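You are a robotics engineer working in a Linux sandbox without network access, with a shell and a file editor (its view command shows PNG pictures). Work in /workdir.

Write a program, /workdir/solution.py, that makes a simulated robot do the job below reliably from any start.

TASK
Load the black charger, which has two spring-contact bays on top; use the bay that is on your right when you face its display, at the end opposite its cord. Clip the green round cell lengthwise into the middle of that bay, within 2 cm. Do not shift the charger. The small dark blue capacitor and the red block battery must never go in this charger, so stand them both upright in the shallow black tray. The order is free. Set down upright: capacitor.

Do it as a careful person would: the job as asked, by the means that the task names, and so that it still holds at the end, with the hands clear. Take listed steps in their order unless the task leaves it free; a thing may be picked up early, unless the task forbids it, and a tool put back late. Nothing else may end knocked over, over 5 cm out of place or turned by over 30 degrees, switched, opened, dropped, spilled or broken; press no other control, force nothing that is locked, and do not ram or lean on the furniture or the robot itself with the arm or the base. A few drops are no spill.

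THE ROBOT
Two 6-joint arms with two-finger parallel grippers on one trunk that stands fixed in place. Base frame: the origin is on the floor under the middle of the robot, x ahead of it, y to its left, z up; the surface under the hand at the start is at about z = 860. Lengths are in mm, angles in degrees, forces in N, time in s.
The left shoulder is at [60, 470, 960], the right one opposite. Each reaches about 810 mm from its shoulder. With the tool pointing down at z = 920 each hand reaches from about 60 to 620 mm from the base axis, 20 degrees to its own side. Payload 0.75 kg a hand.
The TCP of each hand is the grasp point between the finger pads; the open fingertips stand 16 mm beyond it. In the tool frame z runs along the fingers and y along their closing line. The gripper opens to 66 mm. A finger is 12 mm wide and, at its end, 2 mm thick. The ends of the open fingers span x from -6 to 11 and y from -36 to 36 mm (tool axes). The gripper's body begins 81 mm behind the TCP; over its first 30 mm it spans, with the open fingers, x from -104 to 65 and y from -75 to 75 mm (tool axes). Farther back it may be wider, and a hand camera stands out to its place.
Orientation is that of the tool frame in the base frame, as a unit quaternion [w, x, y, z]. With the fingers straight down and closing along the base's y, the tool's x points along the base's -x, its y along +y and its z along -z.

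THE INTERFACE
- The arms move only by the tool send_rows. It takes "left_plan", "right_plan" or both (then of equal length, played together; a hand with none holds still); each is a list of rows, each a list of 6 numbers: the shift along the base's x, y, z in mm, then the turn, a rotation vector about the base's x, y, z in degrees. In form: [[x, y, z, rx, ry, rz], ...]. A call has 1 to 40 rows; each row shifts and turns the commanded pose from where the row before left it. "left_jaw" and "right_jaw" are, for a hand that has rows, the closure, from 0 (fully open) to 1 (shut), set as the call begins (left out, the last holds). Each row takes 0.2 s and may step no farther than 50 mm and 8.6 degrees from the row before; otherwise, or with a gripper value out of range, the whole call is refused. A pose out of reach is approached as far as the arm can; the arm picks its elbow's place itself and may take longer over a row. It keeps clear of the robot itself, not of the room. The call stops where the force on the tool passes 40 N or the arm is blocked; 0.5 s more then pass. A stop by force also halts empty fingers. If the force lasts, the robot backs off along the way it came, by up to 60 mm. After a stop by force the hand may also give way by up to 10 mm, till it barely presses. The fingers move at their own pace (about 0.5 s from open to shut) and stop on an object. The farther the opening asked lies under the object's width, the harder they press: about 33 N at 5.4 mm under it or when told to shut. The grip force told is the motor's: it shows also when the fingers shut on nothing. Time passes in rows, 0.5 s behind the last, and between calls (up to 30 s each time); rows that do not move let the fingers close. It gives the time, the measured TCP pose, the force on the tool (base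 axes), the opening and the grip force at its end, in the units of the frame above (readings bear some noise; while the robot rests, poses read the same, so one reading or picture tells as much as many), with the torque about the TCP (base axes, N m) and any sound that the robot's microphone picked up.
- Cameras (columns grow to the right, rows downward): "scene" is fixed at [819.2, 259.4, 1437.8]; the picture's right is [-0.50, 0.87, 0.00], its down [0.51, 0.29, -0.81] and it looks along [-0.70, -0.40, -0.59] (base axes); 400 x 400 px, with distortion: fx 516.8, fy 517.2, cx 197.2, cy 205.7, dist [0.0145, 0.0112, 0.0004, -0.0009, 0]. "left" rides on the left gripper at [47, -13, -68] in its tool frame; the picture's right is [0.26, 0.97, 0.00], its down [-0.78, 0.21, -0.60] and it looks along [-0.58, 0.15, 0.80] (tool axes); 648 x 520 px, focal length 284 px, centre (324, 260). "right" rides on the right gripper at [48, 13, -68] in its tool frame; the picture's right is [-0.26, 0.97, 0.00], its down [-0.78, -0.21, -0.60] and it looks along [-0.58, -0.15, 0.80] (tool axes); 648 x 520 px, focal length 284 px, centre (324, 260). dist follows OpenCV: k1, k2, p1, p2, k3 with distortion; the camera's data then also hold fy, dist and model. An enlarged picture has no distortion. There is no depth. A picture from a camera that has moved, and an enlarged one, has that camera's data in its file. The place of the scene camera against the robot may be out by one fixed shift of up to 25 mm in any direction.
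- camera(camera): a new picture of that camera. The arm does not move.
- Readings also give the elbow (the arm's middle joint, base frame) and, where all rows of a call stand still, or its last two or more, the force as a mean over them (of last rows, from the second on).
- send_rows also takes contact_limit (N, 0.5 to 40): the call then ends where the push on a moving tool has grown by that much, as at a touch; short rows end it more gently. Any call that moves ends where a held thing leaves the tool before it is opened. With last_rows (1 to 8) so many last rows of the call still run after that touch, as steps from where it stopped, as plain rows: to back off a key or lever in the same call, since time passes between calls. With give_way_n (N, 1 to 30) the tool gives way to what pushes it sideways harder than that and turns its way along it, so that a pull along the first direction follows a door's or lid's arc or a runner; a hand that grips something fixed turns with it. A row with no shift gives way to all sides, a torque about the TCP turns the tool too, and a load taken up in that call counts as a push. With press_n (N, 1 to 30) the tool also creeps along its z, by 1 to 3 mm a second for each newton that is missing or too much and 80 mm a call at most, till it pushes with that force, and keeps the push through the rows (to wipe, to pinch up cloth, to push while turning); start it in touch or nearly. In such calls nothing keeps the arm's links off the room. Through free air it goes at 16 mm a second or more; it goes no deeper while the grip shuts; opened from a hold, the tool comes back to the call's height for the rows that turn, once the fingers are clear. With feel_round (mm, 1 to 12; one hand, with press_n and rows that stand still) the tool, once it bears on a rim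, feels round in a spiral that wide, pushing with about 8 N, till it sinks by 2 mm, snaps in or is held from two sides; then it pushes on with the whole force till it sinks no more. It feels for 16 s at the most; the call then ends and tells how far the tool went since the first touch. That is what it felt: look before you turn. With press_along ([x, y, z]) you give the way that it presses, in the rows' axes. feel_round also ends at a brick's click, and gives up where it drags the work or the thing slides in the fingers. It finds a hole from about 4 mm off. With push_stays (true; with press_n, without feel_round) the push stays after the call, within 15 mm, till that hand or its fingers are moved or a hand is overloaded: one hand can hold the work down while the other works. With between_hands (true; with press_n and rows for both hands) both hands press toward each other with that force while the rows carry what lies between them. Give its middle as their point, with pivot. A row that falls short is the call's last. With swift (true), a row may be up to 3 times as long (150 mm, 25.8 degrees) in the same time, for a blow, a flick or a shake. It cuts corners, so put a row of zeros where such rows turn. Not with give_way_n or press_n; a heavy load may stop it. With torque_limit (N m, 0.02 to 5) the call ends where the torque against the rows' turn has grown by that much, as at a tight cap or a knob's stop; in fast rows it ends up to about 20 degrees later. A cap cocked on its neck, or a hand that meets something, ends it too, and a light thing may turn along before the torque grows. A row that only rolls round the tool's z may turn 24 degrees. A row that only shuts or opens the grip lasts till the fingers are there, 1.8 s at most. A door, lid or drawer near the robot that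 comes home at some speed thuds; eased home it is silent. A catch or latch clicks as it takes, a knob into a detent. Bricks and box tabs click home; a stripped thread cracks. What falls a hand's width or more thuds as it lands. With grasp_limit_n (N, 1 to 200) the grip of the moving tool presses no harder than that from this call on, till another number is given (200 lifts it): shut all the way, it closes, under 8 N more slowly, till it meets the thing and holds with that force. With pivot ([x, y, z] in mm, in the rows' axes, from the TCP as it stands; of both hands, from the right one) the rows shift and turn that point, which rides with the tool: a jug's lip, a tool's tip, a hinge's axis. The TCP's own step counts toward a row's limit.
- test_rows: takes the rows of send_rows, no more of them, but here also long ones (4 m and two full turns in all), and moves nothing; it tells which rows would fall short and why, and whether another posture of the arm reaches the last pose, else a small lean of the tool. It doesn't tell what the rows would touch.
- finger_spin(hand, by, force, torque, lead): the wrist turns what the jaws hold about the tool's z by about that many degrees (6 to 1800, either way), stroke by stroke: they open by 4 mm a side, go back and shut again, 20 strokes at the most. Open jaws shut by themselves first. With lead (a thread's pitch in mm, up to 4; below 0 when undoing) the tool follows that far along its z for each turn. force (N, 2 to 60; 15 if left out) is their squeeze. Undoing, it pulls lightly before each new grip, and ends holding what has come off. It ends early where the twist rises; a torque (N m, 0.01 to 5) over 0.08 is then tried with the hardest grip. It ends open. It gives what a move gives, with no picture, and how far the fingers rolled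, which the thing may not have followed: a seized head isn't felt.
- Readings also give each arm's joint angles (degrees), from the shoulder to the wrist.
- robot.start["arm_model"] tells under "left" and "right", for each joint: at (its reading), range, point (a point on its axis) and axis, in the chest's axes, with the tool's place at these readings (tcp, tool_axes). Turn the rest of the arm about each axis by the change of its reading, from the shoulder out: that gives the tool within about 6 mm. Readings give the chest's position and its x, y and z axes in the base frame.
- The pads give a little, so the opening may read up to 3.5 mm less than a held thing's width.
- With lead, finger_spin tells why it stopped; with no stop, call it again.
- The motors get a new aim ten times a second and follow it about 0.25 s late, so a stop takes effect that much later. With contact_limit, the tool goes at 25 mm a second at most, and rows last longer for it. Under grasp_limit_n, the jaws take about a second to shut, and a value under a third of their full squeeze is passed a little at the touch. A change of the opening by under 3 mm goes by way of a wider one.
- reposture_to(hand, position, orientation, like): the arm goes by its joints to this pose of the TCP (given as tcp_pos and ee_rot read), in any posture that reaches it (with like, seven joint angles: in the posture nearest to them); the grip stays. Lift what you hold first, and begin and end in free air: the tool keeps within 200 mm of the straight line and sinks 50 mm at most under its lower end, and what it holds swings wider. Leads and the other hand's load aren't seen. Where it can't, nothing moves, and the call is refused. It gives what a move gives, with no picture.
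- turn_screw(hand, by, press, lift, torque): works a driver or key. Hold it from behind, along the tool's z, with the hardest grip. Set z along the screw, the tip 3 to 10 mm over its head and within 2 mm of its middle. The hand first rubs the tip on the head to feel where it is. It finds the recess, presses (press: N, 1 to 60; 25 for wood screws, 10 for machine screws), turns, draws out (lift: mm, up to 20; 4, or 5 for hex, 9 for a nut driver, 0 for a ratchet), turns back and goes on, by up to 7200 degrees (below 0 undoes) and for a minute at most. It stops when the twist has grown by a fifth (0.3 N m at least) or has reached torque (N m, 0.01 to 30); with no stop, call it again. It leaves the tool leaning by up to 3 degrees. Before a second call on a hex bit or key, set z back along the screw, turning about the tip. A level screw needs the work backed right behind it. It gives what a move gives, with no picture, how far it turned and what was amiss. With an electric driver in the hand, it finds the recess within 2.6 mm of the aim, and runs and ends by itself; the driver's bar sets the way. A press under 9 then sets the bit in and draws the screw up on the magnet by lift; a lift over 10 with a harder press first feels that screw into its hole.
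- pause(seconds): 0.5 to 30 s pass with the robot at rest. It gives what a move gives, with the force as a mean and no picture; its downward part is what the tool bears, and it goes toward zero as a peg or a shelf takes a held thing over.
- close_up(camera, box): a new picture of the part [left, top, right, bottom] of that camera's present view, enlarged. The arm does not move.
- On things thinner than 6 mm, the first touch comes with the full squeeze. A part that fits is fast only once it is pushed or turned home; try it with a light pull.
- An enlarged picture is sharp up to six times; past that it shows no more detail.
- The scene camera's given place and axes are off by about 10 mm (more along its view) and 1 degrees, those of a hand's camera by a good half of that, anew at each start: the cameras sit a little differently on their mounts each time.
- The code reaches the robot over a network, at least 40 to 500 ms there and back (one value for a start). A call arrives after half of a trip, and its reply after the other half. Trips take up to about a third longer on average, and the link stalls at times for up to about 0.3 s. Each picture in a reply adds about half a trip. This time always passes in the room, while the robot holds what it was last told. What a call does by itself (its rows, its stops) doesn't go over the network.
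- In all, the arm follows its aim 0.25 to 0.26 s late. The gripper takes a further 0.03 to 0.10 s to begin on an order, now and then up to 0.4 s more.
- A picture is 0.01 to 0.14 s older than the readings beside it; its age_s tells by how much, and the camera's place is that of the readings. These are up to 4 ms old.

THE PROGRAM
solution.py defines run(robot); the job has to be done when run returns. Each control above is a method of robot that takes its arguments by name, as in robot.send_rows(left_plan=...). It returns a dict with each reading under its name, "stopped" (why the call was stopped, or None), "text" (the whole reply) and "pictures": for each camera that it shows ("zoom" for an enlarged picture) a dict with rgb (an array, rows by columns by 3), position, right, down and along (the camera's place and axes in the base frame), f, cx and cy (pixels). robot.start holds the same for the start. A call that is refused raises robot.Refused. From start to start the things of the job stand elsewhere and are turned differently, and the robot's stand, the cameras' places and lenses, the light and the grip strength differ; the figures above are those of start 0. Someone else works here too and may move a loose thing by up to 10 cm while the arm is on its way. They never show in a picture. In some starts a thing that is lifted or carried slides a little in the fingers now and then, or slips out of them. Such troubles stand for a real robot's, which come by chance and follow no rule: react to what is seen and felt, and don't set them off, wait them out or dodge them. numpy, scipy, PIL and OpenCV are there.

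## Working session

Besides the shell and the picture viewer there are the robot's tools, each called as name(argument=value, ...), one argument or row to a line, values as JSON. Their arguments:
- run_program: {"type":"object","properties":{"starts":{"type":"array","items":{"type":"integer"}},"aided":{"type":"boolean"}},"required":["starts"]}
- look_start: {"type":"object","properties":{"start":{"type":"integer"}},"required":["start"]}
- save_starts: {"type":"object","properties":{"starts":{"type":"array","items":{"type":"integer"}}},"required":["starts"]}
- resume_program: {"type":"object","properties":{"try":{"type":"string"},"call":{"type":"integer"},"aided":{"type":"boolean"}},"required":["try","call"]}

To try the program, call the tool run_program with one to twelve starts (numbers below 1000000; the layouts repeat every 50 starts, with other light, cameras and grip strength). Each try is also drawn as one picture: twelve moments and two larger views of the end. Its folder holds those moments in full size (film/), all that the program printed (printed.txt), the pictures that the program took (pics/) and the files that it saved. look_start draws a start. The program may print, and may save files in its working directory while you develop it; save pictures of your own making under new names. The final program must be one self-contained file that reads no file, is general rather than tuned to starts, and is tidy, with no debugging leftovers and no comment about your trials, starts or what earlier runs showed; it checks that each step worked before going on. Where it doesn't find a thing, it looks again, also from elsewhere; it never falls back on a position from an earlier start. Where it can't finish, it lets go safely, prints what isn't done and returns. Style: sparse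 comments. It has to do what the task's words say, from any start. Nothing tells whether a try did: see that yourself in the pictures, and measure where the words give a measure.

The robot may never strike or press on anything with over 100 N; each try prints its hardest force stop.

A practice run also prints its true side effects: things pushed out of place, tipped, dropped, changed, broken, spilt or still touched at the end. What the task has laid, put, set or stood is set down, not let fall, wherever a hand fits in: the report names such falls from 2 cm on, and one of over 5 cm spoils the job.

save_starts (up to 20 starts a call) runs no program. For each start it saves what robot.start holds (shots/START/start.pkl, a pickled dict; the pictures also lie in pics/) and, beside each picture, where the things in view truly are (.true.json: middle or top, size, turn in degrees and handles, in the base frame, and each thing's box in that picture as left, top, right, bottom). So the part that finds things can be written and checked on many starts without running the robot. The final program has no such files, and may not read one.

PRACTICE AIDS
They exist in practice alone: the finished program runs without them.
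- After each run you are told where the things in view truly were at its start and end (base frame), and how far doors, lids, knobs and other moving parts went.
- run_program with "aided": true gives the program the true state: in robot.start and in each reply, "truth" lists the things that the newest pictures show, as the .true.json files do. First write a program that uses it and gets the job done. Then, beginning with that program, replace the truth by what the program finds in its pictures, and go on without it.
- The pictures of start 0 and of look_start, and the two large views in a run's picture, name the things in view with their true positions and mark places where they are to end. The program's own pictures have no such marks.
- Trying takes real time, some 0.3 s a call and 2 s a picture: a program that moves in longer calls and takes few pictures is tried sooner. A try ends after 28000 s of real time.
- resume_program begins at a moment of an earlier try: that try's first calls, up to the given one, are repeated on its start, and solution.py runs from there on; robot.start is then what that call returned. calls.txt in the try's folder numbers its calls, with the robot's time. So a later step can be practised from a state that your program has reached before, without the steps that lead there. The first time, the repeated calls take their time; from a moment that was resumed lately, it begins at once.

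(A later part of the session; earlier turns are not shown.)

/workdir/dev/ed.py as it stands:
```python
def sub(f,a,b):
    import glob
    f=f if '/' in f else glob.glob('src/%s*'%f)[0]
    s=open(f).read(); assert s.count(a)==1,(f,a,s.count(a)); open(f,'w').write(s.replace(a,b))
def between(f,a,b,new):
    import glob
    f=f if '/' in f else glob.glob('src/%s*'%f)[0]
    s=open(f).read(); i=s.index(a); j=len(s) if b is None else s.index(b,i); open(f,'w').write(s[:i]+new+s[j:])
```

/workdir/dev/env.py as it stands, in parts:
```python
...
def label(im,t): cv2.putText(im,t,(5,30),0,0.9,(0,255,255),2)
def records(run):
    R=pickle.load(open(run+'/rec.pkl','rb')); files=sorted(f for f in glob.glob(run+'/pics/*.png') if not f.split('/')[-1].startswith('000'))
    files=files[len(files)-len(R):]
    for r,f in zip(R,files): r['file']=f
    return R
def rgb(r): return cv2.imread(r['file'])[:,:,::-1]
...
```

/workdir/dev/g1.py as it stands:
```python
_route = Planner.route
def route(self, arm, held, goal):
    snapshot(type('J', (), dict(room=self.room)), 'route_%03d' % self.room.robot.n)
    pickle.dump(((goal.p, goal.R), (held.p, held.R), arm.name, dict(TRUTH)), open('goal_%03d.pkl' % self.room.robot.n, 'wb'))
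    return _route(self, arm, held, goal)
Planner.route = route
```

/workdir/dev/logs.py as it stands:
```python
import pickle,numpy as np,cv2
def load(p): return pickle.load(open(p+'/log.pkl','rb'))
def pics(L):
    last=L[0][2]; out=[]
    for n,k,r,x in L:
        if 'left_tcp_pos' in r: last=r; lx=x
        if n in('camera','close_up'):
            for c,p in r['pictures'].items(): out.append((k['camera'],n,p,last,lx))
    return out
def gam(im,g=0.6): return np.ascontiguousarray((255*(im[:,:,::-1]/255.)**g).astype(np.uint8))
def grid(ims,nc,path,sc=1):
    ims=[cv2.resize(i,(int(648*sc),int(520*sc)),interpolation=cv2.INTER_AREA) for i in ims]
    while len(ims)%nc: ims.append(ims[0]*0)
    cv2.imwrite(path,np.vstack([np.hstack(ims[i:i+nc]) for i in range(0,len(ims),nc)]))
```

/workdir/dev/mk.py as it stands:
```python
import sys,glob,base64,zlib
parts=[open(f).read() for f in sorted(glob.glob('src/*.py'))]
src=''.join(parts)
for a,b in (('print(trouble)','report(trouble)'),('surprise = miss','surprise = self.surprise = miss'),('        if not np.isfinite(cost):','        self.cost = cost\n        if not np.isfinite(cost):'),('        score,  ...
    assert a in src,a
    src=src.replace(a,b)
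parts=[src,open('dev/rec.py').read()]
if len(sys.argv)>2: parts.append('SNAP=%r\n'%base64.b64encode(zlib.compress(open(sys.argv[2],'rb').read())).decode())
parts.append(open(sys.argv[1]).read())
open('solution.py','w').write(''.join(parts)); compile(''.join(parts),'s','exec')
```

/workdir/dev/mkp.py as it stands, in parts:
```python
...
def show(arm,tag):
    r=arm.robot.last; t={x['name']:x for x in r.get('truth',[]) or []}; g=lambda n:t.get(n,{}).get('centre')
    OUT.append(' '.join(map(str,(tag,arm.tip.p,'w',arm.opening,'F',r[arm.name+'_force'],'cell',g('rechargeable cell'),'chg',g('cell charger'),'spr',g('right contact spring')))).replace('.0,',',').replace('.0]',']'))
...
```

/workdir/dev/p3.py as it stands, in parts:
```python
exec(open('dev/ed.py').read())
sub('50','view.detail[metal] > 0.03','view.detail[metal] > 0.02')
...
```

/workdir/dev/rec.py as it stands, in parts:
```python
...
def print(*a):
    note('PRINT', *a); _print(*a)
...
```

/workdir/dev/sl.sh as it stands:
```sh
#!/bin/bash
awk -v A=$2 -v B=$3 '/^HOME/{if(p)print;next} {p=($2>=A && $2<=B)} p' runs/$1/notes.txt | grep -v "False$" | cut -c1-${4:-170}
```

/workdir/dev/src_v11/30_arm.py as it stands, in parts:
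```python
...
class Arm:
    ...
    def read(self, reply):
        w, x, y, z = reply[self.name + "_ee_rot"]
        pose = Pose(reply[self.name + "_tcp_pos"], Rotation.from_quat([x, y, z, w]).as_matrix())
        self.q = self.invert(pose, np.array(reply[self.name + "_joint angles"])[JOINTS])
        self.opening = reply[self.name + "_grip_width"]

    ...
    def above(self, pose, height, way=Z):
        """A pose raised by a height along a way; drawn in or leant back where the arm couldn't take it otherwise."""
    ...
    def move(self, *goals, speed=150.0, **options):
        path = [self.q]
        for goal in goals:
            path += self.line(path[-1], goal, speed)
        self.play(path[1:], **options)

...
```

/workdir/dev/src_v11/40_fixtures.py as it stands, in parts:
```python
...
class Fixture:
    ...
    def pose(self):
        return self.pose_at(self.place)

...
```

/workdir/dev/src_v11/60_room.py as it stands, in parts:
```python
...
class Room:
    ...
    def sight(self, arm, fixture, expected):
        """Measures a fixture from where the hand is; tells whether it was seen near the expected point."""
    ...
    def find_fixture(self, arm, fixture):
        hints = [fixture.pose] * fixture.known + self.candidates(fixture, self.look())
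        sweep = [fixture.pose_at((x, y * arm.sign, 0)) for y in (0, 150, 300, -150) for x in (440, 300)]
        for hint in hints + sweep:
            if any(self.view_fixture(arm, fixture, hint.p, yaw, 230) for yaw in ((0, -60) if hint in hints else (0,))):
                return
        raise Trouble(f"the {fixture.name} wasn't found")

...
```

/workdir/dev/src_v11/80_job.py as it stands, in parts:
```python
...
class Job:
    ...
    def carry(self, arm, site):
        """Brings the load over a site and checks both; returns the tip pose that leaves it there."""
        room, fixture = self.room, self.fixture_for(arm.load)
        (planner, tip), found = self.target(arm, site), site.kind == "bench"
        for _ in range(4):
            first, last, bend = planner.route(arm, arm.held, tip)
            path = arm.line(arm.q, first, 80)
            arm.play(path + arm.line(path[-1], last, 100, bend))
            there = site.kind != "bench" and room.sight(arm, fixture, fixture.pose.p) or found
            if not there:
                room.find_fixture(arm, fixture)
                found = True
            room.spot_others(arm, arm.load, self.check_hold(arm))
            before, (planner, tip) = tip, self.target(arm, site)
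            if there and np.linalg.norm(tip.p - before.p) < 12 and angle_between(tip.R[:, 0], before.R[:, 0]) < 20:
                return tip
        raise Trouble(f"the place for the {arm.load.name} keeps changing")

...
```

```bash
cd /workdir; bash dev/sl.sh 047_start71044 132 162 200; echo ------; bash dev/sl.sh 047_start80010 130 156 200;  echo ------; bash dev/sl.sh 047_start80012 150 172 200; echo -----;  bash dev/sl.sh 047_start80025 158 172 200; cat src/40*
```

```text
settle 134 [-0.1  1.9  1.6  1.2 -0.2  0.3] F [ -7.4 -23.3  -2.1]
grip 135 14.5 33.7 [259.   89.  867.6] y63 p-13 r0
hold 138 share 0.95 [-0.3 -0.  -4. ] z [-13.2   1.  -55.8] err [ 6.8  0.1 -4.9] w 14.5
route 138 [260.1  89.8 906.7] y63 p-14 r0 > [ 418.8 -200.3  906.4] y99 p-13 r1 [-0. -0.  0.]
learn 145 right tray share 1.00 84 miss [ 0.6 -0.3  0.6 -0.  -0.2  0. ] surprise 0.4 True [ 387.2 -201.     0. ]
hold 150 share 0.84 0.79 0.26 -0.13 [-0.7 -0.3 -1.1] z [-14.4  -0.3 -55.5] err [ 8.  -1.6 -5. ] w 14.4
spot 151 right battery True [ 356.3 -201.5  887.9] z [ 0. -0.  1.] err [ 7.3 -1.5 -0.1]
spot 152 right cell True [363.3  22.6 866.3] z [-0.  1. -0.] err [ 7.3 -2.4 -0.7]
route 152 [ 371.3 -193.3 1027.9] y0 p0 r0 > [ 432.9 -200.6  889. ] y-19 p-14 r0 [-0. -0.  0.]
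hold 157 share 0.91 [ 0.5 -0.  -2.9] z [-13.1   0.  -55.8] err [ 6.5 -1.3 -2.3] w 14.4
settle 159 [-0.5  1.2  1.2 -0.2 -0.1  0.5] F [3.3 4.1 4.3]
grip 161 24.5 0.1 [ 435.4 -201.3  873. ] y-19 p-13 r0
------
settle 130 [-0.1 -0.7 -1.2  0.7 -0.2 -0.1] F [0.3 0.1 3. ]
settle 132 [ 0.4 -0.3 -0.2  0.1  0.3  0.1] F [11.8 19.3  0.4]
grip 133 14.7 23.2 [347.9  -0.4 868.5] y1 p-1 r0
hold 136 share 0.95 [-0.1  0.  -3.8] z [  0.    0.  -57.3] err [-1.9 -2.7 -3.6] w 14.7
route 136 [348.1   0.2 906.7] y1 p-1 r0 > [ 409.2 -151.4  906.5] y0 p0 r0 [-0. -0.  0.]
learn 144 right tray share 1.00 78 miss [ 0.2 -0.1  0.5 -0.  -0.2 -0.3] surprise 0.2 True [ 377.4 -151.8    0.7]
hold 146 share 0.92 [-0.3  0.  -3.6] z [  0.5  -0.3 -57.3] err [-3.4 -2.2 -4.1] w 14.7
spot 147 right battery True [ 343.5 -155.1  888. ] z [ 0. -0.  1.] err [-2.5 -2.1 -0. ]
spot 148 right cell True [415.6 -16.7 864.8] z [-0.  1. -0.] err [-3.4 -1.7 -2.2]
route 148 [ 357.3 -145.2 1025.3] y0 p0 r0 > [ 409.  -151.5  886.7] y0 p0 r0 [-0. -0.  0.]
learn 151 right tray share 1.00 39 miss [-2.2 -1.1 -0.2  0.1 -0.2 -0.2] surprise 1.8 True [ 376.4 -152.     0.6]
hold 153 share 0.95 [ 0.1  0.  -4.1] z [  0.   -0.2 -57.3] err [-3.1 -1.9 -1.7] w 14.7
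settle 154 [-0.4 -0.6 -0.9 -0.   0.1 -0. ] F [15.4 12.4 -0.3]
grip 156 24.5 0.0 [ 407.7 -151.3  867.2] y0 p0 r0
------
grip 150 14.4 32.9 [290.4   0.6 870.9] y1 p0 r0
hold 153 share 1.00 [ 0.1 -0.2 -0.5] z [  0.3  -0.3 -57.3] err [ 2.3 -1.3 -5. ] w 14.4
route 153 [290.4   0.8 910. ] y1 p0 r0 > [ 428.8 -251.1  909.8] y0 p0 r0 [-0. -0.  0.]
learn 162 right tray share 1.00 74 miss [ 2.5  0.8  0.5 -0.  -0.5 -0. ] surprise 3.2 True [ 383.7 -250.9    0.3]
hold 164 share 0.95 [-0.  -0.1 -0.5] z [  0.6  -0.3 -57.3] err [ 4.5 -1.5 -3.6] w 14.4
spot 165 right battery True [ 354.3 -250.3  887.7] z [ 0. -0.  1.] err [ 5.3 -0.3 -0.3]
route 165 [ 364.4 -243.4 1016.9] y0 p0 r0 > [ 429.6 -250.6  889.8] y0 p0 r0 [-0. -0.  0.]
hold 171 share 0.97 [ 0.3 -0.1 -0.8] z [  0.3  -0.1 -57.3] err [ 2.  -2.1 -4.4] w 14.4
settle 172 [ 0.4  0.4 -0.4 -0.  -0.3  0.1] F [13.8  9.  -1.3]
-----
hold 160 share 0.97 [-0.3 -0.  -1.2] z [  0.6   0.1 -57.3] err [ 4.   4.6 -6.3] w 14.2
route 160 [268.7  12.7 909.2] y-5 p0 r0 > [ 431.1 -193.1  909.1] y-10 p0 r0 [31.4 24.8 -0. ]
learn 163 right tray share 1.00 46 miss [-1.4 -0.2  0.   0.1 -0.3 -0.1] surprise 0.6 True [ 384.9 -193.6    0.5]
hold 165 share 0.97 [-0.1  0.  -1.5] z [  0.6   0.2 -57.3] err [ 5.2  6.8 -1.5] w 14.4
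settle 168 [ 0.4  2.1  2.6 -0.4 -0.1 -0. ] F [ 7.6  6.2 -3.7]
grip 170 24.3 0.2 [ 430.5 -191.8  871.8] y-10 p0 r0


# ---------------------------------------------------------------- charger and tray

class Fixture:
    """Something that stays level on the bench. Its frame lies in the middle of its top; `place` is x, y and heading."""

    def __init__(self):
        self.place, self.known = np.zeros(3), False
        self.body = box_corners((*-self.half, -self.height), (*self.half, 0))

    def pose_at(self, place):
        return Pose((place[0], place[1], TABLE + self.height), turn(Z * place[2]))

    @property
    def pose(self):
        return self.pose_at(self.place)

    @property
    def box(self):
        return Box(self.pose, self.body[0], self.body[-1])

    def covers(self, point, margin=0.0):
        return self.known and np.all(np.abs(self.pose.inverse()(point)[:2]) < self.half + margin)

    def outline(self, eye):
        """Top or bottom edge of each side. A side seen at a glancing angle mirrors the bench, so its top edge shows."""
        samples, inside = [], self.top * Z - 8 * Z
        for normal, way in ((X, Y), (-X, Y), (Y, X), (-Y, X)):
            facing = unit(eye - normal * self.top) @ normal
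            for corner, used in ((self.top, facing < 0.4), (self.foot, facing > 0.22)):
                middle = (normal + Z) * corner
                if used:
                    samples += along(middle - way * corner, middle + way * corner, "grey", inside, 4.0, self.radius)
        return samples

    def search(self, view):
        """Places where a grey patch of this size lies on the bench, the likeliest first."""
        grid = level_grid((140, -620), (720, 620), TABLE + self.height / 2, 4)
        evidence = (np.float32(view.mask("grey")) - view.mask("bench")) * (view.hidden == 0)
        evidence = view.sample(evidence, view.project(grid), 0)
        patch = level_grid((-128, -128), (129, 129), 0, 4)
        scores = []
        for yaw in range(0, 180, 10):
            outside = (np.abs(patch @ turn(Z * yaw))[..., :2] - self.half).max(axis=-1)
            core, rim = outside < -2, (outside > 10) & (outside < 32)
            scores.append(cv2.filter2D(evidence, -1, np.float32(core / core.sum() - rim / rim.sum())))
        best, yaws, poses = np.max(scores, axis=0), 10 * np.argmax(scores, axis=0), []
        while len(poses) < 4 and best.max() > 0.7:
            index = np.unravel_index(best.argmax(), best.shape)
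            poses.append(self.pose_at((*grid[index][:2], yaws[index])))
            best[np.linalg.norm(grid - grid[index], axis=-1) < 70] = 0
        return poses

    def fit(self, view, guess, slack):
        """`slack` is the doubt that the arm's errors leave in a pose seen there."""
        spread = np.minimum([14, 14, 14, 4, 4, 6], 1.5 * slack + [14, 14, 1, 0.4, 0.4, 6])
        roughs = [fit_edges(view, guess, self.rough_edges, spread, reaches) for reaches in ([14, 8, 5, 3], [4, 3])]
        fits = [fit_edges(view, rough.pose, self.edges, 2 * spread, [2.5, 1.5, 1, 0.6]) for rough in roughs]
        return max(fits, key=lambda fit: fit.count)


class Tray(Fixture):
    name, half, height, floor = "tray", np.array([75.0, 55.0]), 22.0, TABLE + 3.8
    top, foot, radius = np.array([74.5, 54.5, -0.5]), np.array([74.0, 54.0, -20.0]), 10.0
    least_share, least_count, blur = 0.72, 45, np.array([1.2] * 3 + [0.8] * 3)

    def edges(self, eye):
        return self.outline(eye)

    rough_edges = edges

    def walls(self):
        ends = [Box(self.pose, (x - 2, -55, -22), (x + 2, 55, 0)) for x in (-73, 73)]
        return ends + [Box(self.pose, (-75, y - 2, -22), (75, y + 2, 0)) for y in (-53, 53)]

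    def guesses(self, view, guess):
        flipped = self.known and guess.R[:, 0] @ self.pose.R[:, 0] < 0
        return [guess @ Pose(shift, turn(Z * 180 * flipped)) for shift in (0 * X, 24 * X, -24 * X, 24 * Y, -24 * Y)]


class Charger(Fixture):
    """The display faces its -y; the cord and the two plus marks are at its +y, so the right bay lies at +x."""

    name, half, height, floor = "charger", np.array([42.0, 48.0]), 42.5, TABLE + 42.5
    top, foot, radius = np.array([41.8, 47.7, -0.3]), np.array([41.4, 47.6, -38.0]), 4.0
    marks = np.array([[-17.5, 34.36, 0], [17.5, 34.36, 0]])
    least_share, least_count, blur = 0.65, 55, np.array([0.4] * 3 + [0.2] * 3)

    def in_bay(self, rise, slope):
        """Pose of a cell in the right bay, plus to plus, raised above its seat and with its minus end sloping up."""
        return self.pose @ Pose((17.5, 0, 0.5 + rise), turn(-X * (90 + slope)))

    @property
    def seated(self):
        return self.in_bay(0, 0)

    def contacts(self):
        return [Box(self.pose, (x - 5, y - 2, 0), (x + 5, y + 2, 6)) for x in (-17.5, 17.5) for y in (-26, 26)]

    def deck_edges(self, eye):
        samples = []
        for mark, quarter in itertools.product(self.marks, range(4)):
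            stroke, side = turn(Z * 90 * quarter)[:, :2].T
            for flank in (mark - 0.79 * side, mark + 0.79 * side):
                samples += along(flank + 1.1 * stroke, flank + 2.7 * stroke, "light", mark + 2 * stroke, 0.8, 0)
            samples.append((mark + 3.09 * stroke, side, "light", mark))
        for y, (left, right), side in itertools.product((-26.35, 26.35), ((-41, -27), (-8, 8), (27, 41)), (-0.5, 0.5)):
            if np.linalg.norm(eye - Y * y) < 150:
                inside = np.array([left, y + 20 * side, 0])
                samples += along((left, y + side, -0.1), (right, y + side, -0.1), "faint", inside, 4.0)
        return samples

    def rough_edges(self, eye):
        """Without the display's side where that shows, since the display's frame looks like an outline."""
        return [sample for sample in self.outline(eye) if sample[0][1] > -47 or eye[1] > -47] + self.deck_edges(eye)

    def edges(self, eye):
        samples = self.outline(eye) + self.deck_edges(eye)
        for x, outward in ((-26.24, -1), (-8.7, 1), (8.7, -1), (26.24, 1)):
            if (eye[0] - x) * outward < -0.12 * eye[2]:
                samples += along((x, -23, -0.2), (x, 23, -0.2), "light", np.array([x + 9 * outward, 0, 0]), 4.0)
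        return samples

    def guesses(self, view, guess):
        """Poses in which two white marks of the right size and spacing lie on a grey box."""
        size = int(1.6 * view.scale(guess.p)) * 2 + 3
        light = view.channel("light")
        ground = cv2.morphologyEx(light, cv2.MORPH_OPEN, np.ones((size, size), np.uint8))
        white = (light - ground > 0.3) & (light > 1.45 * ground) & (light > 0.7) & (np.abs(view.channel("red")) < 0.7)
        _, _, stats, centres = cv2.connectedComponentsWithStats(np.uint8(white & (view.hidden == 0)))
        grey = np.where(view.hidden, np.nan, view.mask("grey"))

        def greyness(points):
            return np.nanmean(np.r_[0, view.sample(grey, view.project(points)[None])[0]])

        marks, hits = [], []
        for (_, _, width, height, area), centre in zip(stats[1:], centres[1:] + 0.5):
            point = view.on_level(centre, guess.p[2])
            scale = view.scale(point)
            right_size = 3 < max(width, height) / scale < 11 and 3 < area / scale ** 2 < 40
            if right_size and greyness(point + ring(6, 0)) > 0.75:
                marks.append(point)
        top = level_grid((-36, -42), (37, 43), 0, 12).reshape(-1, 3)
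        for a, b in itertools.permutations(marks[:40], 2):
            if 30 < np.linalg.norm(b - a) < 40:
                middle = (a + b) / 2
                pose = Pose(middle, turn(Z * heading(b - a))) @ Pose(-self.marks.mean(axis=0))
                if greyness(pose(top)) > 0.8:
                    body, grown = (view.silhouette(pose(self.body), margin * view.scale(middle)) for margin in (0, 8))
                    hits.append((np.nanmean(grey[body > 0]) - np.nanmean(np.r_[1, grey[grown > body]]), pose))
        poses = [pose for _, pose in sorted(hits, key=lambda hit: -hit[0])]
        if not self.known:
            return poses[:4]
        kept = Pose(guess.p, self.pose.R)
        shifts = sorted((seen - mark for seen in marks for mark in kept(self.marks)), key=np.linalg.norm)
        poses = [pose for pose in poses if pose.R[:, 1] @ kept.R[:, 1] > 0.5][:2]
        return poses + [kept] + [kept.moved(shift) for shift in shifts[:2] if np.linalg.norm(shift) < 15]
```

```bash
cd /workdir; python3 - <<'E'
import sys
exec(open('dev/env.py').read())
ims=[]
for run,ns in (('047_start71044',(140,141)),('047_start80010',(138,139)),('047_start80012',(156,157))):
    R={r['n']:r for r in records('runs/'+run)}
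    print(run,[ (k,R[k]['cam'],R[k]['zoom']) for k in R if ns[0]-3<k<ns[0]+8])
    for n in ns:
        if n in R:
            im=gam(rgb(R[n]),0.7); im=cv2.resize(im,(648,520)); label(im,run[-5:]+' '+str(n)); ims.append(im)
grid(ims,3,'pics/show.png',0.9)
E
```

```text
047_start71044 [(138, 'right', True), (140, 'right', False), (141, 'right', True), (142, 'scene', False), (144, 'right', False), (145, 'right', True), (146, 'right', False), (147, 'right', True)]
047_start80010 [(136, 'right', True), (138, 'right', False), (139, 'right', True), (140, 'right', True), (141, 'scene', False), (143, 'right', False), (144, 'right', True), (145, 'right', False)]
047_start80012 [(155, 'right', False), (156, 'right', True), (157, 'right', True), (158, 'right', True), (159, 'scene', False), (161, 'right', False), (162, 'right', True), (163, 'right', False)]
```

View /workdir/pics/show.png

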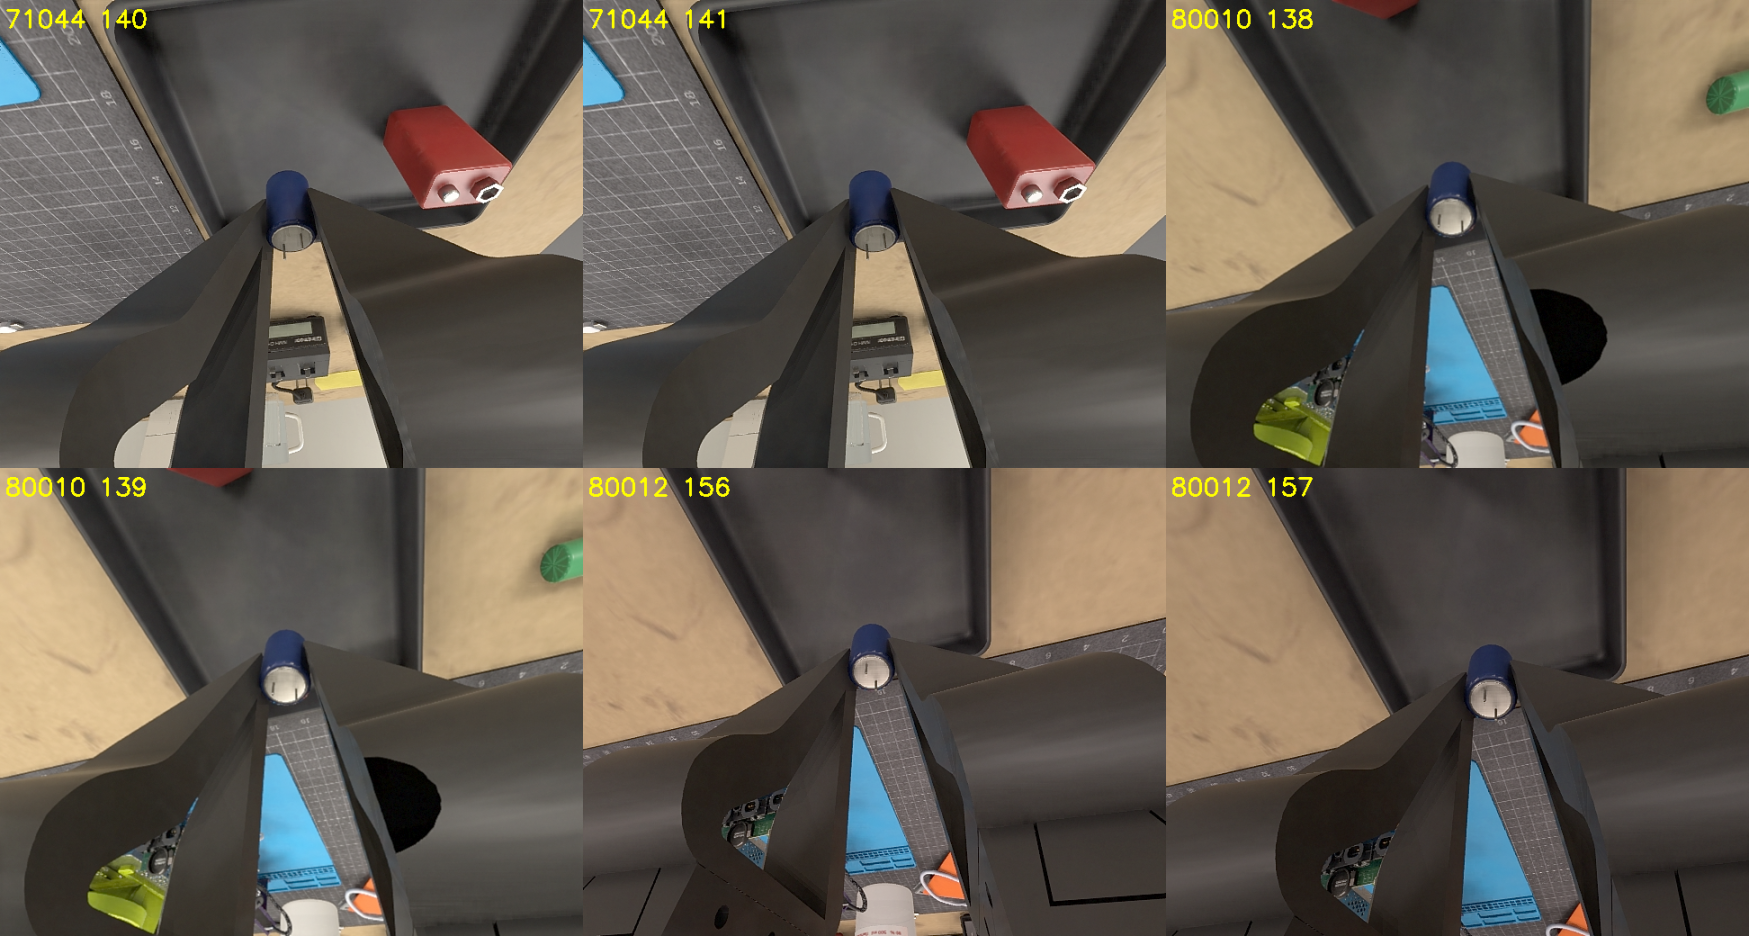

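```bash
cd /workdir; cat > /tmp/e.py <<'E'
exec(open('dev/ed.py').read())
sub('80','''            if not there:
                room.find_fixture(arm, fixture)
                found = True
''','''            if not there:
                arm.move(arm.above(arm.tip, 30), speed=80)
                there = room.sight(arm, fixture, fixture.pose.p)
            if not there:
                room.find_fixture(arm, fixture)
                found = True
''')
E
python3 /tmp/e.py; python3 dev/mk.py dev/g1.py; diff <(cat dev/src_v11/*.py) <(cat src/*.py); cat dev/rep.py
```

```text
1152a1153
>         self.widened = cv2.dilate(cv2.erode(self.heights, np.ones((3, 3))), np.ones((9, 9)))
1160,1161c1161,1162
<     def in_clutter(self, points, margin=0.0):
<         heights = self.room.clutter.read(self.heights, points)
---
>     def in_clutter(self, points, margin=0.0, widened=False):
>         heights = self.room.clutter.read(self.widened if widened else self.heights, points)
1307c1308
<             cost += 1.5 * self.in_clutter(swept, 10).any(axis=1).sum() ** 0.5
---
>             cost += sum(1.5 * self.in_clutter(swept, 10, wide).any(axis=1).sum() ** 0.5 for wide in (False, True))
1445a1447,1449
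>             if not there:
>                 arm.move(arm.above(arm.tip, 30), speed=80)
>                 there = room.sight(arm, fixture, fixture.pose.p)
import sys,glob,re
for d in sorted(glob.glob('runs/%s_*'%sys.argv[1])):
    L=open(d+'/notes.txt').read().splitlines()
    plans=[' '.join([l.split()[2][:3],l.split()[3][0],l.split()[-3][:2]]) for l in L if l.startswith('PLAN')]
    print('==',d,[l for l in L if l.startswith('END')][0],'|',', '.join(plans),'| presses',sum(l.startswith('PRESS') for l in L))
    last={}
    for l in L:
        if re.match(r'    ~ \d+ ',l):
            k=re.match(r'\s+~ \d+ (.+?) -?\d+ -?\d+ \d+ yaw',l).group(1)
            if k.strip() not in ('rechargeable cell','capacitor','block battery'): last[k]=last.get(k,[])+[l.strip()]
        elif re.search('TROUBLE|BUG|NOT|STOP|SOUND|HOME False|Traceback|FELL|FOOL',l): print('  ',l[:165])
    for k,v in last.items(): print('  ',len(v),v[0],'...',v[-1] if len(v)>1 else '')
    import pickle
    T=pickle.load(open(d+'/rec.pkl','rb'))[-1]['truth']
    print('   tilts',[T[k]['tilt'] for k in ('capacitor','block battery')])
```

run_program(
  starts=[71044,80010,80012,81044,81039,81025],
  aided=true,
)

```text
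start 71044: the program ran to its end; ended at 251 s after 237 calls; force stops 0; side effects: none; picture: runs/048_start71044/film.png
truly, at the start (base frame, mm): rechargeable cell middle [356.0, 25.0, 867.0], turned 0.0 degrees; right charger bay top [448.0, 50.0, 896.0], turned 0.0 degrees; capacitor middle [252.0, 89.0, 875.0], turned 172.0 degrees; antistatic tray top [380.0, -200.0, 863.0], turned 0.0 degrees; block battery middle [435.0, 353.0, 884.0], turned 146.0 degrees; cell charger cord middle [451.0, 202.0, 878.0]; cell charger middle [430.0, 50.0, 883.0], turned 0.0 degrees; antistatic tray middle [380.0, -200.0, 871.0], turned 0.0 degrees; cell charger plug middle [440.0, 300.0, 881.0], turned 0.0 degrees; antistatic brush middle [490.0, 220.0, 868.0], turned 0.0 degrees; cleaning cloth middle [318.0, 368.0, 861.0]; blue audio board middle [535.0, 282.0, 865.0], turned -98.0 degrees; supply lead plug middle [538.0, 0.0, 863.0], turned -90.0 degrees; supply lead middle [616.0, 99.0, 863.0]; lab beaker middle [525.0, 440.0, 907.0], turned -90.0 degrees; ultrasonic bath power switch middle [617.0, 374.0, 891.0], turned to -12.0 degrees (shut -12.0, open 12.0)
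truly, at the end (base frame, mm): rechargeable cell middle [447.0, 51.0, 903.0], turned 0.0 degrees; right charger bay top [448.0, 50.0, 896.0], turned 0.0 degrees; capacitor middle [412.0, -198.0, 879.0], turned 166.0 degrees; antistatic tray top [380.0, -200.0, 863.0], turned 0.0 degrees; block battery middle [348.0, -200.0, 888.0], turned 180.0 degrees; cleaning cloth middle [318.0, 368.0, 861.0]; cell charger plug middle [440.0, 300.0, 881.0], turned 0.0 degrees; antistatic tray middle [380.0, -200.0, 871.0], turned 0.0 degrees; cell charger cord middle [451.0, 202.0, 878.0]; lab beaker middle [525.0, 440.0, 907.0], turned -90.0 degrees; antistatic brush middle [490.0, 220.0, 868.0], turned 0.0 degrees; jug of flux cleaner middle [506.0, 550.0, 923.0], turned 0.0 degrees; blue audio board middle [535.0, 282.0, 865.0], turned -98.0 degrees; four-port controller board middle [576.0, -324.0, 882.0], turned -90.0 degrees; card loader board middle [590.0, -463.0, 882.0], turned -88.0 degrees; ultrasonic bath power switch middle [617.0, 374.0, 891.0], turned to -12.0 degrees (shut -12.0, open 12.0)
truly, parts that move: ultrasonic bath power switch turns from -12 (shut) to 12 (open) degrees: -12 at the start, -12 to -12 on the way, -12 at the end; left contact spring slides from 0 (shut) to 3 (open) mm: -0 at the start, -0 to -0 on the way, -0 at the end; right contact spring slides from 0 (shut) to 3 (open) mm: -0 at the start, -0 to 1.1 on the way, 1.1 at the end; bath lid turns from 0 (shut) to 105 (open) degrees: -0 at the start, -0 to -0 on the way, -0 at the end; bath start button slides from 0 (shut) to 2 (open) mm: -0 at the start, -0 to -0 on the way, -0 at the end; disc hub turns from 0 (shut) to 360 (open) degrees: -0 at the start, -0 to -0 on the way, -0 at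 the end; fan push switch slides from 0 (shut) to 3 (open) mm: -0 at the start, -0 to -0 on the way, -0 at the end; fan rotor turns from 0 (shut) to 360 (open) degrees: 0 at the start, 0 to 0 on the way, 0 at the end
Done: the battery in the tray
Done: the capacitor in the tray
Done: the cell in the charger

start 80010: the program ran to its end; ended at 296 s after 244 calls; force stops 0; side effects: none; picture: runs/048_start80010/film.png
truly, at the start (base frame, mm): rechargeable cell middle [419.0, -15.0, 867.0], turned 0.0 degrees; right charger bay top [448.0, 100.0, 896.0], turned 0.0 degrees; capacitor middle [405.0, 191.0, 875.0], turned 61.0 degrees; antistatic tray top [380.0, -150.0, 863.0], turned 0.0 degrees; block battery middle [420.0, 431.0, 884.0], turned -23.0 degrees; cell charger cord middle [451.0, 252.0, 878.0]; left contact spring middle [413.0, 75.0, 903.0], slid to -0.0 (shut 0.0, open 3.0); cell charger plug middle [440.0, 350.0, 881.0], turned 0.0 degrees; cell charger middle [430.0, 100.0, 883.0], turned 0.0 degrees; right contact spring middle [448.0, 75.0, 903.0], slid to -0.0 (shut 0.0, open 3.0); antistatic tray middle [380.0, -150.0, 871.0], turned 0.0 degrees; antistatic brush middle [490.0, 270.0, 868.0], turned 0.0 degrees; cleaning cloth middle [318.0, 418.0, 861.0]; blue audio board middle [535.0, 332.0, 865.0], turned -98.0 degrees; supply lead plug middle [538.0, 50.0, 863.0], turned -90.0 degrees; supply lead middle [616.0, 149.0, 863.0]
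truly, at the end (base frame, mm): rechargeable cell middle [447.0, 100.0, 903.0], turned 0.0 degrees; right charger bay top [448.0, 100.0, 896.0], turned 0.0 degrees; capacitor middle [411.0, -149.0, 879.0], turned 52.0 degrees; antistatic tray top [380.0, -150.0, 863.0], turned 0.0 degrees; block battery middle [347.0, -154.0, 888.0], turned -164.0 degrees; cleaning cloth middle [318.0, 418.0, 861.0]; cell charger plug middle [440.0, 350.0, 881.0], turned 0.0 degrees; cell charger cord middle [451.0, 252.0, 878.0]; antistatic brush middle [490.0, 270.0, 868.0], turned 0.0 degrees; antistatic tray middle [380.0, -150.0, 871.0], turned 0.0 degrees; lab beaker middle [525.0, 490.0, 907.0], turned -90.0 degrees; blue audio board middle [535.0, 332.0, 865.0], turned -98.0 degrees; four-port controller board middle [576.0, -274.0, 882.0], turned -90.0 degrees; cell charger middle [430.0, 100.0, 883.0], turned 0.0 degrees; left contact spring middle [413.0, 75.0, 903.0], slid to -0.0 (shut 0.0, open 3.0); card loader board middle [590.0, -413.0, 882.0], turned -88.0 degrees
truly, parts that move: left contact spring slides from 0 (shut) to 3 (open) mm: -0 at the start, -0 to -0 on the way, -0 at the end; right contact spring slides from 0 (shut) to 3 (open) mm: -0 at the start, -0 to 1.6 on the way, 1.2 at the end; disc hub turns from 0 (shut) to 360 (open) degrees: -0 at the start, -0 to -0 on the way, -0 at the end; fan push switch slides from 0 (shut) to 3 (open) mm: -0 at the start, -0 to -0 on the way, -0 at the end; ultrasonic bath power switch turns from -12 (shut) to 12 (open) degrees: -12 at the start, -12 to -12 on the way, -12 at the end; bath lid turns from 0 (shut) to 105 (open) degrees: -0 at the start, -0 to -0 on the way, -0 at the end; bath start button slides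 from 0 (shut) to 2 (open) mm: -0 at the start, -0 to -0 on the way, -0 at the end; reset lever turns from 0 (shut) to 22 (open) degrees: -0 at the start, -0 to -0 on the way, -0 at the end
Done: the battery in the tray
Done: the capacitor in the tray
Done: the cell in the charger

start 80012: the program ran to its end; ended at 344 s after 274 calls; force stops 0; side effects: none; picture: runs/048_start80012/film.png
truly, at the start (base frame, mm): rechargeable cell middle [262.0, -145.0, 867.0], turned 0.0 degrees; right charger bay top [448.0, 0.0, 896.0], turned 0.0 degrees; capacitor middle [436.0, 113.0, 875.0], turned 14.0 degrees; antistatic tray top [380.0, -250.0, 863.0], turned 0.0 degrees; block battery middle [443.0, 302.0, 884.0], turned -24.0 degrees; cell charger middle [430.0, 0.0, 883.0], turned 0.0 degrees; cell charger cord middle [458.0, 154.0, 876.0]; antistatic tray middle [380.0, -250.0, 871.0], turned 0.0 degrees; cell charger plug middle [440.0, 250.0, 881.0], turned 0.0 degrees; antistatic brush middle [490.0, 170.0, 868.0], turned 0.0 degrees; cleaning cloth middle [318.0, 318.0, 861.0]; supply lead plug middle [538.0, -50.0, 863.0], turned -90.0 degrees; blue audio board middle [535.0, 232.0, 865.0], turned -98.0 degrees; supply lead middle [616.0, 49.0, 863.0]; reset lever middle [570.0, -321.0, 894.0], turned to -0.0 degrees (shut 0.0, open 22.0); lab beaker middle [525.0, 390.0, 907.0], turned -90.0 degrees
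truly, at the end (base frame, mm): rechargeable cell middle [448.0, 1.0, 903.0], turned 0.0 degrees; right charger bay top [448.0, 0.0, 896.0], turned 0.0 degrees; capacitor middle [427.0, -250.0, 879.0], turned 14.0 degrees; antistatic tray top [380.0, -250.0, 863.0], turned 0.0 degrees; block battery middle [349.0, -250.0, 888.0], turned -1.0 degrees; cleaning cloth middle [318.0, 318.0, 861.0]; antistatic tray middle [380.0, -250.0, 871.0], turned 0.0 degrees; cell charger plug middle [440.0, 250.0, 881.0], turned 0.0 degrees; lab beaker middle [525.0, 390.0, 907.0], turned -90.0 degrees; jug of flux cleaner middle [505.0, 500.0, 923.0], turned 0.0 degrees; cell charger cord middle [458.0, 154.0, 876.0]; four-port controller board middle [576.0, -374.0, 882.0], turned -90.0 degrees; reset lever middle [570.0, -321.0, 894.0], turned to -0.0 degrees (shut 0.0, open 22.0); antistatic brush middle [490.0, 170.0, 868.0], turned 0.0 degrees; blue audio board middle [535.0, 232.0, 865.0], turned -98.0 degrees; card loader board middle [590.0, -513.0, 882.0], turned -88.0 degrees
truly, parts that move: reset lever turns from 0 (shut) to 22 (open) degrees: -0 at the start, -0 to -0 on the way, -0 at the end; ultrasonic bath power switch turns from -12 (shut) to 12 (open) degrees: -12 at the start, -12 to -12 on the way, -12 at the end; fan push switch slides from 0 (shut) to 3 (open) mm: -0 at the start, -0 to -0 on the way, -0 at the end; left contact spring slides from 0 (shut) to 3 (open) mm: -0 at the start, -0 to -0 on the way, -0 at the end; right contact spring slides from 0 (shut) to 3 (open) mm: -0 at the start, -0 to 1.2 on the way, 1.1 at the end; disc hub turns from 0 (shut) to 360 (open) degrees: -0 at the start, -0 to -0 on the way, -0 at the end; bath lid turns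 from 0 (shut) to 105 (open) degrees: -0 at the start, -0 to -0 on the way, -0 at the end; bath start button slides from 0 (shut) to 2 (open) mm: -0 at the start, -0 to -0 on the way, -0 at the end
Done: the battery in the tray
Done: the capacitor in the tray
Done: the cell in the charger

start 81044: the program ran to its end; ended at 311 s after 252 calls; force stops 0; side effects: none; picture: runs/048_start81044/film.png
truly, at the start (base frame, mm): rechargeable cell middle [356.0, 25.0, 867.0], turned 0.0 degrees; right charger bay top [448.0, 50.0, 896.0], turned 0.0 degrees; capacitor middle [252.0, 89.0, 875.0], turned 172.0 degrees; antistatic tray top [380.0, -200.0, 863.0], turned 0.0 degrees; block battery middle [435.0, 353.0, 884.0], turned 146.0 degrees; cell charger middle [430.0, 50.0, 883.0], turned 0.0 degrees; cell charger cord middle [451.0, 202.0, 878.0]; antistatic tray middle [380.0, -200.0, 871.0], turned 0.0 degrees; cell charger plug middle [440.0, 300.0, 881.0], turned 0.0 degrees; antistatic brush middle [490.0, 220.0, 868.0], turned 0.0 degrees; cleaning cloth middle [318.0, 368.0, 861.0]; supply lead plug middle [538.0, 0.0, 863.0], turned -90.0 degrees; blue audio board middle [535.0, 282.0, 865.0], turned -98.0 degrees; supply lead middle [616.0, 99.0, 863.0]; lab beaker middle [525.0, 440.0, 907.0], turned -90.0 degrees; ultrasonic bath power switch middle [617.0, 374.0, 891.0], turned to -12.0 degrees (shut -12.0, open 12.0)
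truly, at the end (base frame, mm): rechargeable cell middle [449.0, 52.0, 903.0], turned 1.0 degrees; right charger bay top [448.0, 51.0, 896.0], turned 1.0 degrees; capacitor middle [429.0, -199.0, 879.0], turned -101.0 degrees; antistatic tray top [380.0, -200.0, 863.0], turned 0.0 degrees; block battery middle [350.0, -201.0, 888.0], turned 179.0 degrees; cleaning cloth middle [318.0, 368.0, 861.0]; cell charger plug middle [440.0, 300.0, 881.0], turned 0.0 degrees; antistatic tray middle [380.0, -200.0, 871.0], turned 0.0 degrees; cell charger cord middle [451.0, 203.0, 878.0]; lab beaker middle [525.0, 440.0, 907.0], turned -90.0 degrees; antistatic brush middle [490.0, 220.0, 868.0], turned 0.0 degrees; jug of flux cleaner middle [505.0, 550.0, 923.0], turned 0.0 degrees; blue audio board middle [535.0, 282.0, 865.0], turned -98.0 degrees; four-port controller board middle [576.0, -324.0, 882.0], turned -90.0 degrees; card loader board middle [590.0, -463.0, 882.0], turned -88.0 degrees; disc hub middle [620.0, -453.0, 919.0], turned to -0.0 degrees (shut 0.0, open 360.0)
truly, parts that move: ultrasonic bath power switch turns from -12 (shut) to 12 (open) degrees: -12 at the start, -12 to -12 on the way, -12 at the end; left contact spring slides from 0 (shut) to 3 (open) mm: -0 at the start, -0 to -0 on the way, -0 at the end; right contact spring slides from 0 (shut) to 3 (open) mm: -0 at the start, -0 to 1.2 on the way, 1.1 at the end; disc hub turns from 0 (shut) to 360 (open) degrees: -0 at the start, -0 to -0 on the way, -0 at the end; fan push switch slides from 0 (shut) to 3 (open) mm: -0 at the start, -0 to -0 on the way, -0 at the end; reset lever turns from 0 (shut) to 22 (open) degrees: -0 at the start, -0 to -0 on the way, -0 at the end; bath start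 button slides from 0 (shut) to 2 (open) mm: -0 at the start, -0 to -0 on the way, -0 at the end; bath lid turns from 0 (shut) to 105 (open) degrees: -0 at the start, -0 to -0 on the way, -0 at the end
Done: the battery in the tray
Done: the capacitor in the tray
Done: the cell in the charger

start 81039: the program ran to its end; ended at 248 s after 237 calls; force stops 0; side effects: none; picture: runs/048_start81039/film.png
truly, at the start (base frame, mm): rechargeable cell middle [249.0, -20.0, 867.0], turned 0.0 degrees; right charger bay top [448.0, 100.0, 896.0], turned 0.0 degrees; capacitor middle [351.0, 119.0, 875.0], turned 80.0 degrees; antistatic tray top [380.0, -150.0, 863.0], turned 0.0 degrees; block battery middle [427.0, 417.0, 884.0], turned -118.0 degrees; antistatic tray middle [380.0, -150.0, 871.0], turned 0.0 degrees; cell charger middle [430.0, 100.0, 883.0], turned 0.0 degrees; cell charger cord middle [451.0, 252.0, 878.0]; cell charger plug middle [440.0, 350.0, 881.0], turned 0.0 degrees; antistatic brush middle [490.0, 270.0, 868.0], turned 0.0 degrees; cleaning cloth middle [318.0, 418.0, 861.0]; supply lead plug middle [538.0, 50.0, 863.0], turned -90.0 degrees; blue audio board middle [535.0, 332.0, 865.0], turned -98.0 degrees; supply lead middle [616.0, 149.0, 863.0]; four-port controller board middle [576.0, -274.0, 882.0], turned -90.0 degrees; fan push switch middle [630.0, -241.0, 903.0], slid to -0.0 (shut 0.0, open 3.0)
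truly, at the end (base frame, mm): rechargeable cell middle [448.0, 101.0, 903.0], turned 0.0 degrees; right charger bay top [448.0, 100.0, 896.0], turned 0.0 degrees; capacitor middle [412.0, -149.0, 879.0], turned 121.0 degrees; antistatic tray top [380.0, -150.0, 863.0], turned 0.0 degrees; block battery middle [348.0, -150.0, 888.0], turned -91.0 degrees; cleaning cloth middle [318.0, 418.0, 861.0]; cell charger plug middle [440.0, 350.0, 881.0], turned 0.0 degrees; cell charger cord middle [451.0, 252.0, 878.0]; antistatic tray middle [380.0, -150.0, 871.0], turned 0.0 degrees; antistatic brush middle [490.0, 270.0, 868.0], turned 0.0 degrees; lab beaker middle [525.0, 490.0, 907.0], turned -90.0 degrees; blue audio board middle [535.0, 332.0, 865.0], turned -98.0 degrees; four-port controller board middle [576.0, -274.0, 882.0], turned -90.0 degrees; cell charger middle [430.0, 100.0, 883.0], turned 0.0 degrees; left contact spring middle [413.0, 75.0, 903.0], slid to -0.0 (shut 0.0, open 3.0); card loader board middle [590.0, -413.0, 882.0], turned -88.0 degrees
truly, parts that move: fan push switch slides from 0 (shut) to 3 (open) mm: -0 at the start, -0 to -0 on the way, -0 at the end; ultrasonic bath power switch turns from -12 (shut) to 12 (open) degrees: -12 at the start, -12 to -12 on the way, -12 at the end; voltage dial turns from 0 (shut) to 240 (open) degrees: 0 at the start, 0 to 0 on the way, 0 at the end; left contact spring slides from 0 (shut) to 3 (open) mm: -0 at the start, -0 to -0 on the way, -0 at the end; right contact spring slides from 0 (shut) to 3 (open) mm: -0 at the start, -0 to 1.1 on the way, 1.1 at the end; disc hub turns from 0 (shut) to 360 (open) degrees: -0 at the start, -0 to -0 on the way, -0 at the end; bath start button slides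 from 0 (shut) to 2 (open) mm: -0 at the start, -0 to -0 on the way, -0 at the end; bath lid turns from 0 (shut) to 105 (open) degrees: -0 at the start, -0 to -0 on the way, -0 at the end
Done: the battery in the tray
Done: the capacitor in the tray
Done: the cell in the charger

start 81025: the program ran to its end; ended at 274 s after 277 calls; force stops 0; side effects: none; picture: runs/048_start81025/film.png
truly, at the start (base frame, mm): rechargeable cell middle [323.0, -46.0, 867.0], turned 0.0 degrees; right charger bay top [448.0, 50.0, 896.0], turned 0.0 degrees; capacitor middle [211.0, 162.0, 875.0], turned 72.0 degrees; antistatic tray top [380.0, -200.0, 863.0], turned 0.0 degrees; block battery middle [427.0, 353.0, 884.0], turned -2.0 degrees; cell charger cord middle [451.0, 202.0, 878.0]; cell charger middle [430.0, 50.0, 883.0], turned 0.0 degrees; cell charger plug middle [440.0, 300.0, 881.0], turned 0.0 degrees; antistatic tray middle [380.0, -200.0, 871.0], turned 0.0 degrees; antistatic brush middle [490.0, 220.0, 868.0], turned 0.0 degrees; cleaning cloth middle [318.0, 368.0, 861.0]; blue audio board middle [535.0, 282.0, 865.0], turned -98.0 degrees; supply lead plug middle [538.0, 0.0, 863.0], turned -90.0 degrees; supply lead middle [616.0, 99.0, 863.0]; lab beaker middle [525.0, 440.0, 907.0], turned -90.0 degrees; ultrasonic bath power switch middle [617.0, 374.0, 891.0], turned to -12.0 degrees (shut -12.0, open 12.0)
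truly, at the end (base frame, mm): rechargeable cell middle [447.0, 52.0, 903.0], turned 1.0 degrees; right charger bay top [447.0, 51.0, 896.0], turned 1.0 degrees; capacitor middle [426.0, -198.0, 879.0], turned 72.0 degrees; antistatic tray top [380.0, -200.0, 863.0], turned 0.0 degrees; block battery middle [348.0, -197.0, 888.0], turned -1.0 degrees; cleaning cloth middle [318.0, 368.0, 861.0]; cell charger plug middle [440.0, 300.0, 881.0], turned 0.0 degrees; antistatic tray middle [380.0, -200.0, 871.0], turned 0.0 degrees; cell charger cord middle [451.0, 203.0, 878.0]; antistatic brush middle [490.0, 220.0, 868.0], turned 0.0 degrees; blue audio board middle [535.0, 282.0, 865.0], turned -98.0 degrees; four-port controller board middle [576.0, -324.0, 882.0], turned -90.0 degrees; card loader board middle [590.0, -463.0, 882.0], turned -88.0 degrees; ultrasonic bath power switch middle [617.0, 374.0, 891.0], turned to -12.0 degrees (shut -12.0, open 12.0); bath start button middle [620.0, 422.0, 892.0], slid to -0.0 (shut 0.0, open 2.0); disc hub middle [620.0, -453.0, 919.0], turned to -0.0 degrees (shut 0.0, open 360.0)
truly, parts that move: ultrasonic bath power switch turns from -12 (shut) to 12 (open) degrees: -12 at the start, -12 to -12 on the way, -12 at the end; bath start button slides from 0 (shut) to 2 (open) mm: -0 at the start, -0 to -0 on the way, -0 at the end; left contact spring slides from 0 (shut) to 3 (open) mm: -0 at the start, -0 to -0 on the way, -0 at the end; right contact spring slides from 0 (shut) to 3 (open) mm: -0 at the start, -0 to 1.1 on the way, 1.1 at the end; fan push switch slides from 0 (shut) to 3 (open) mm: -0 at the start, -0 to -0 on the way, -0 at the end; disc hub turns from 0 (shut) to 360 (open) degrees: -0 at the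 start, -0 to -0 on the way, -0 at the end; bath lid turns from 0 (shut) to 105 (open) degrees: -0 at the start, -0 to -0 on the way, -0 at the end; reset lever turns from 0 (shut) to 22 (open) degrees: -0 at the start, -0 to -0 on the way, -0 at the end
Done: the battery in the tray
Done: the capacitor in the tray
Done: the cell in the charger
```

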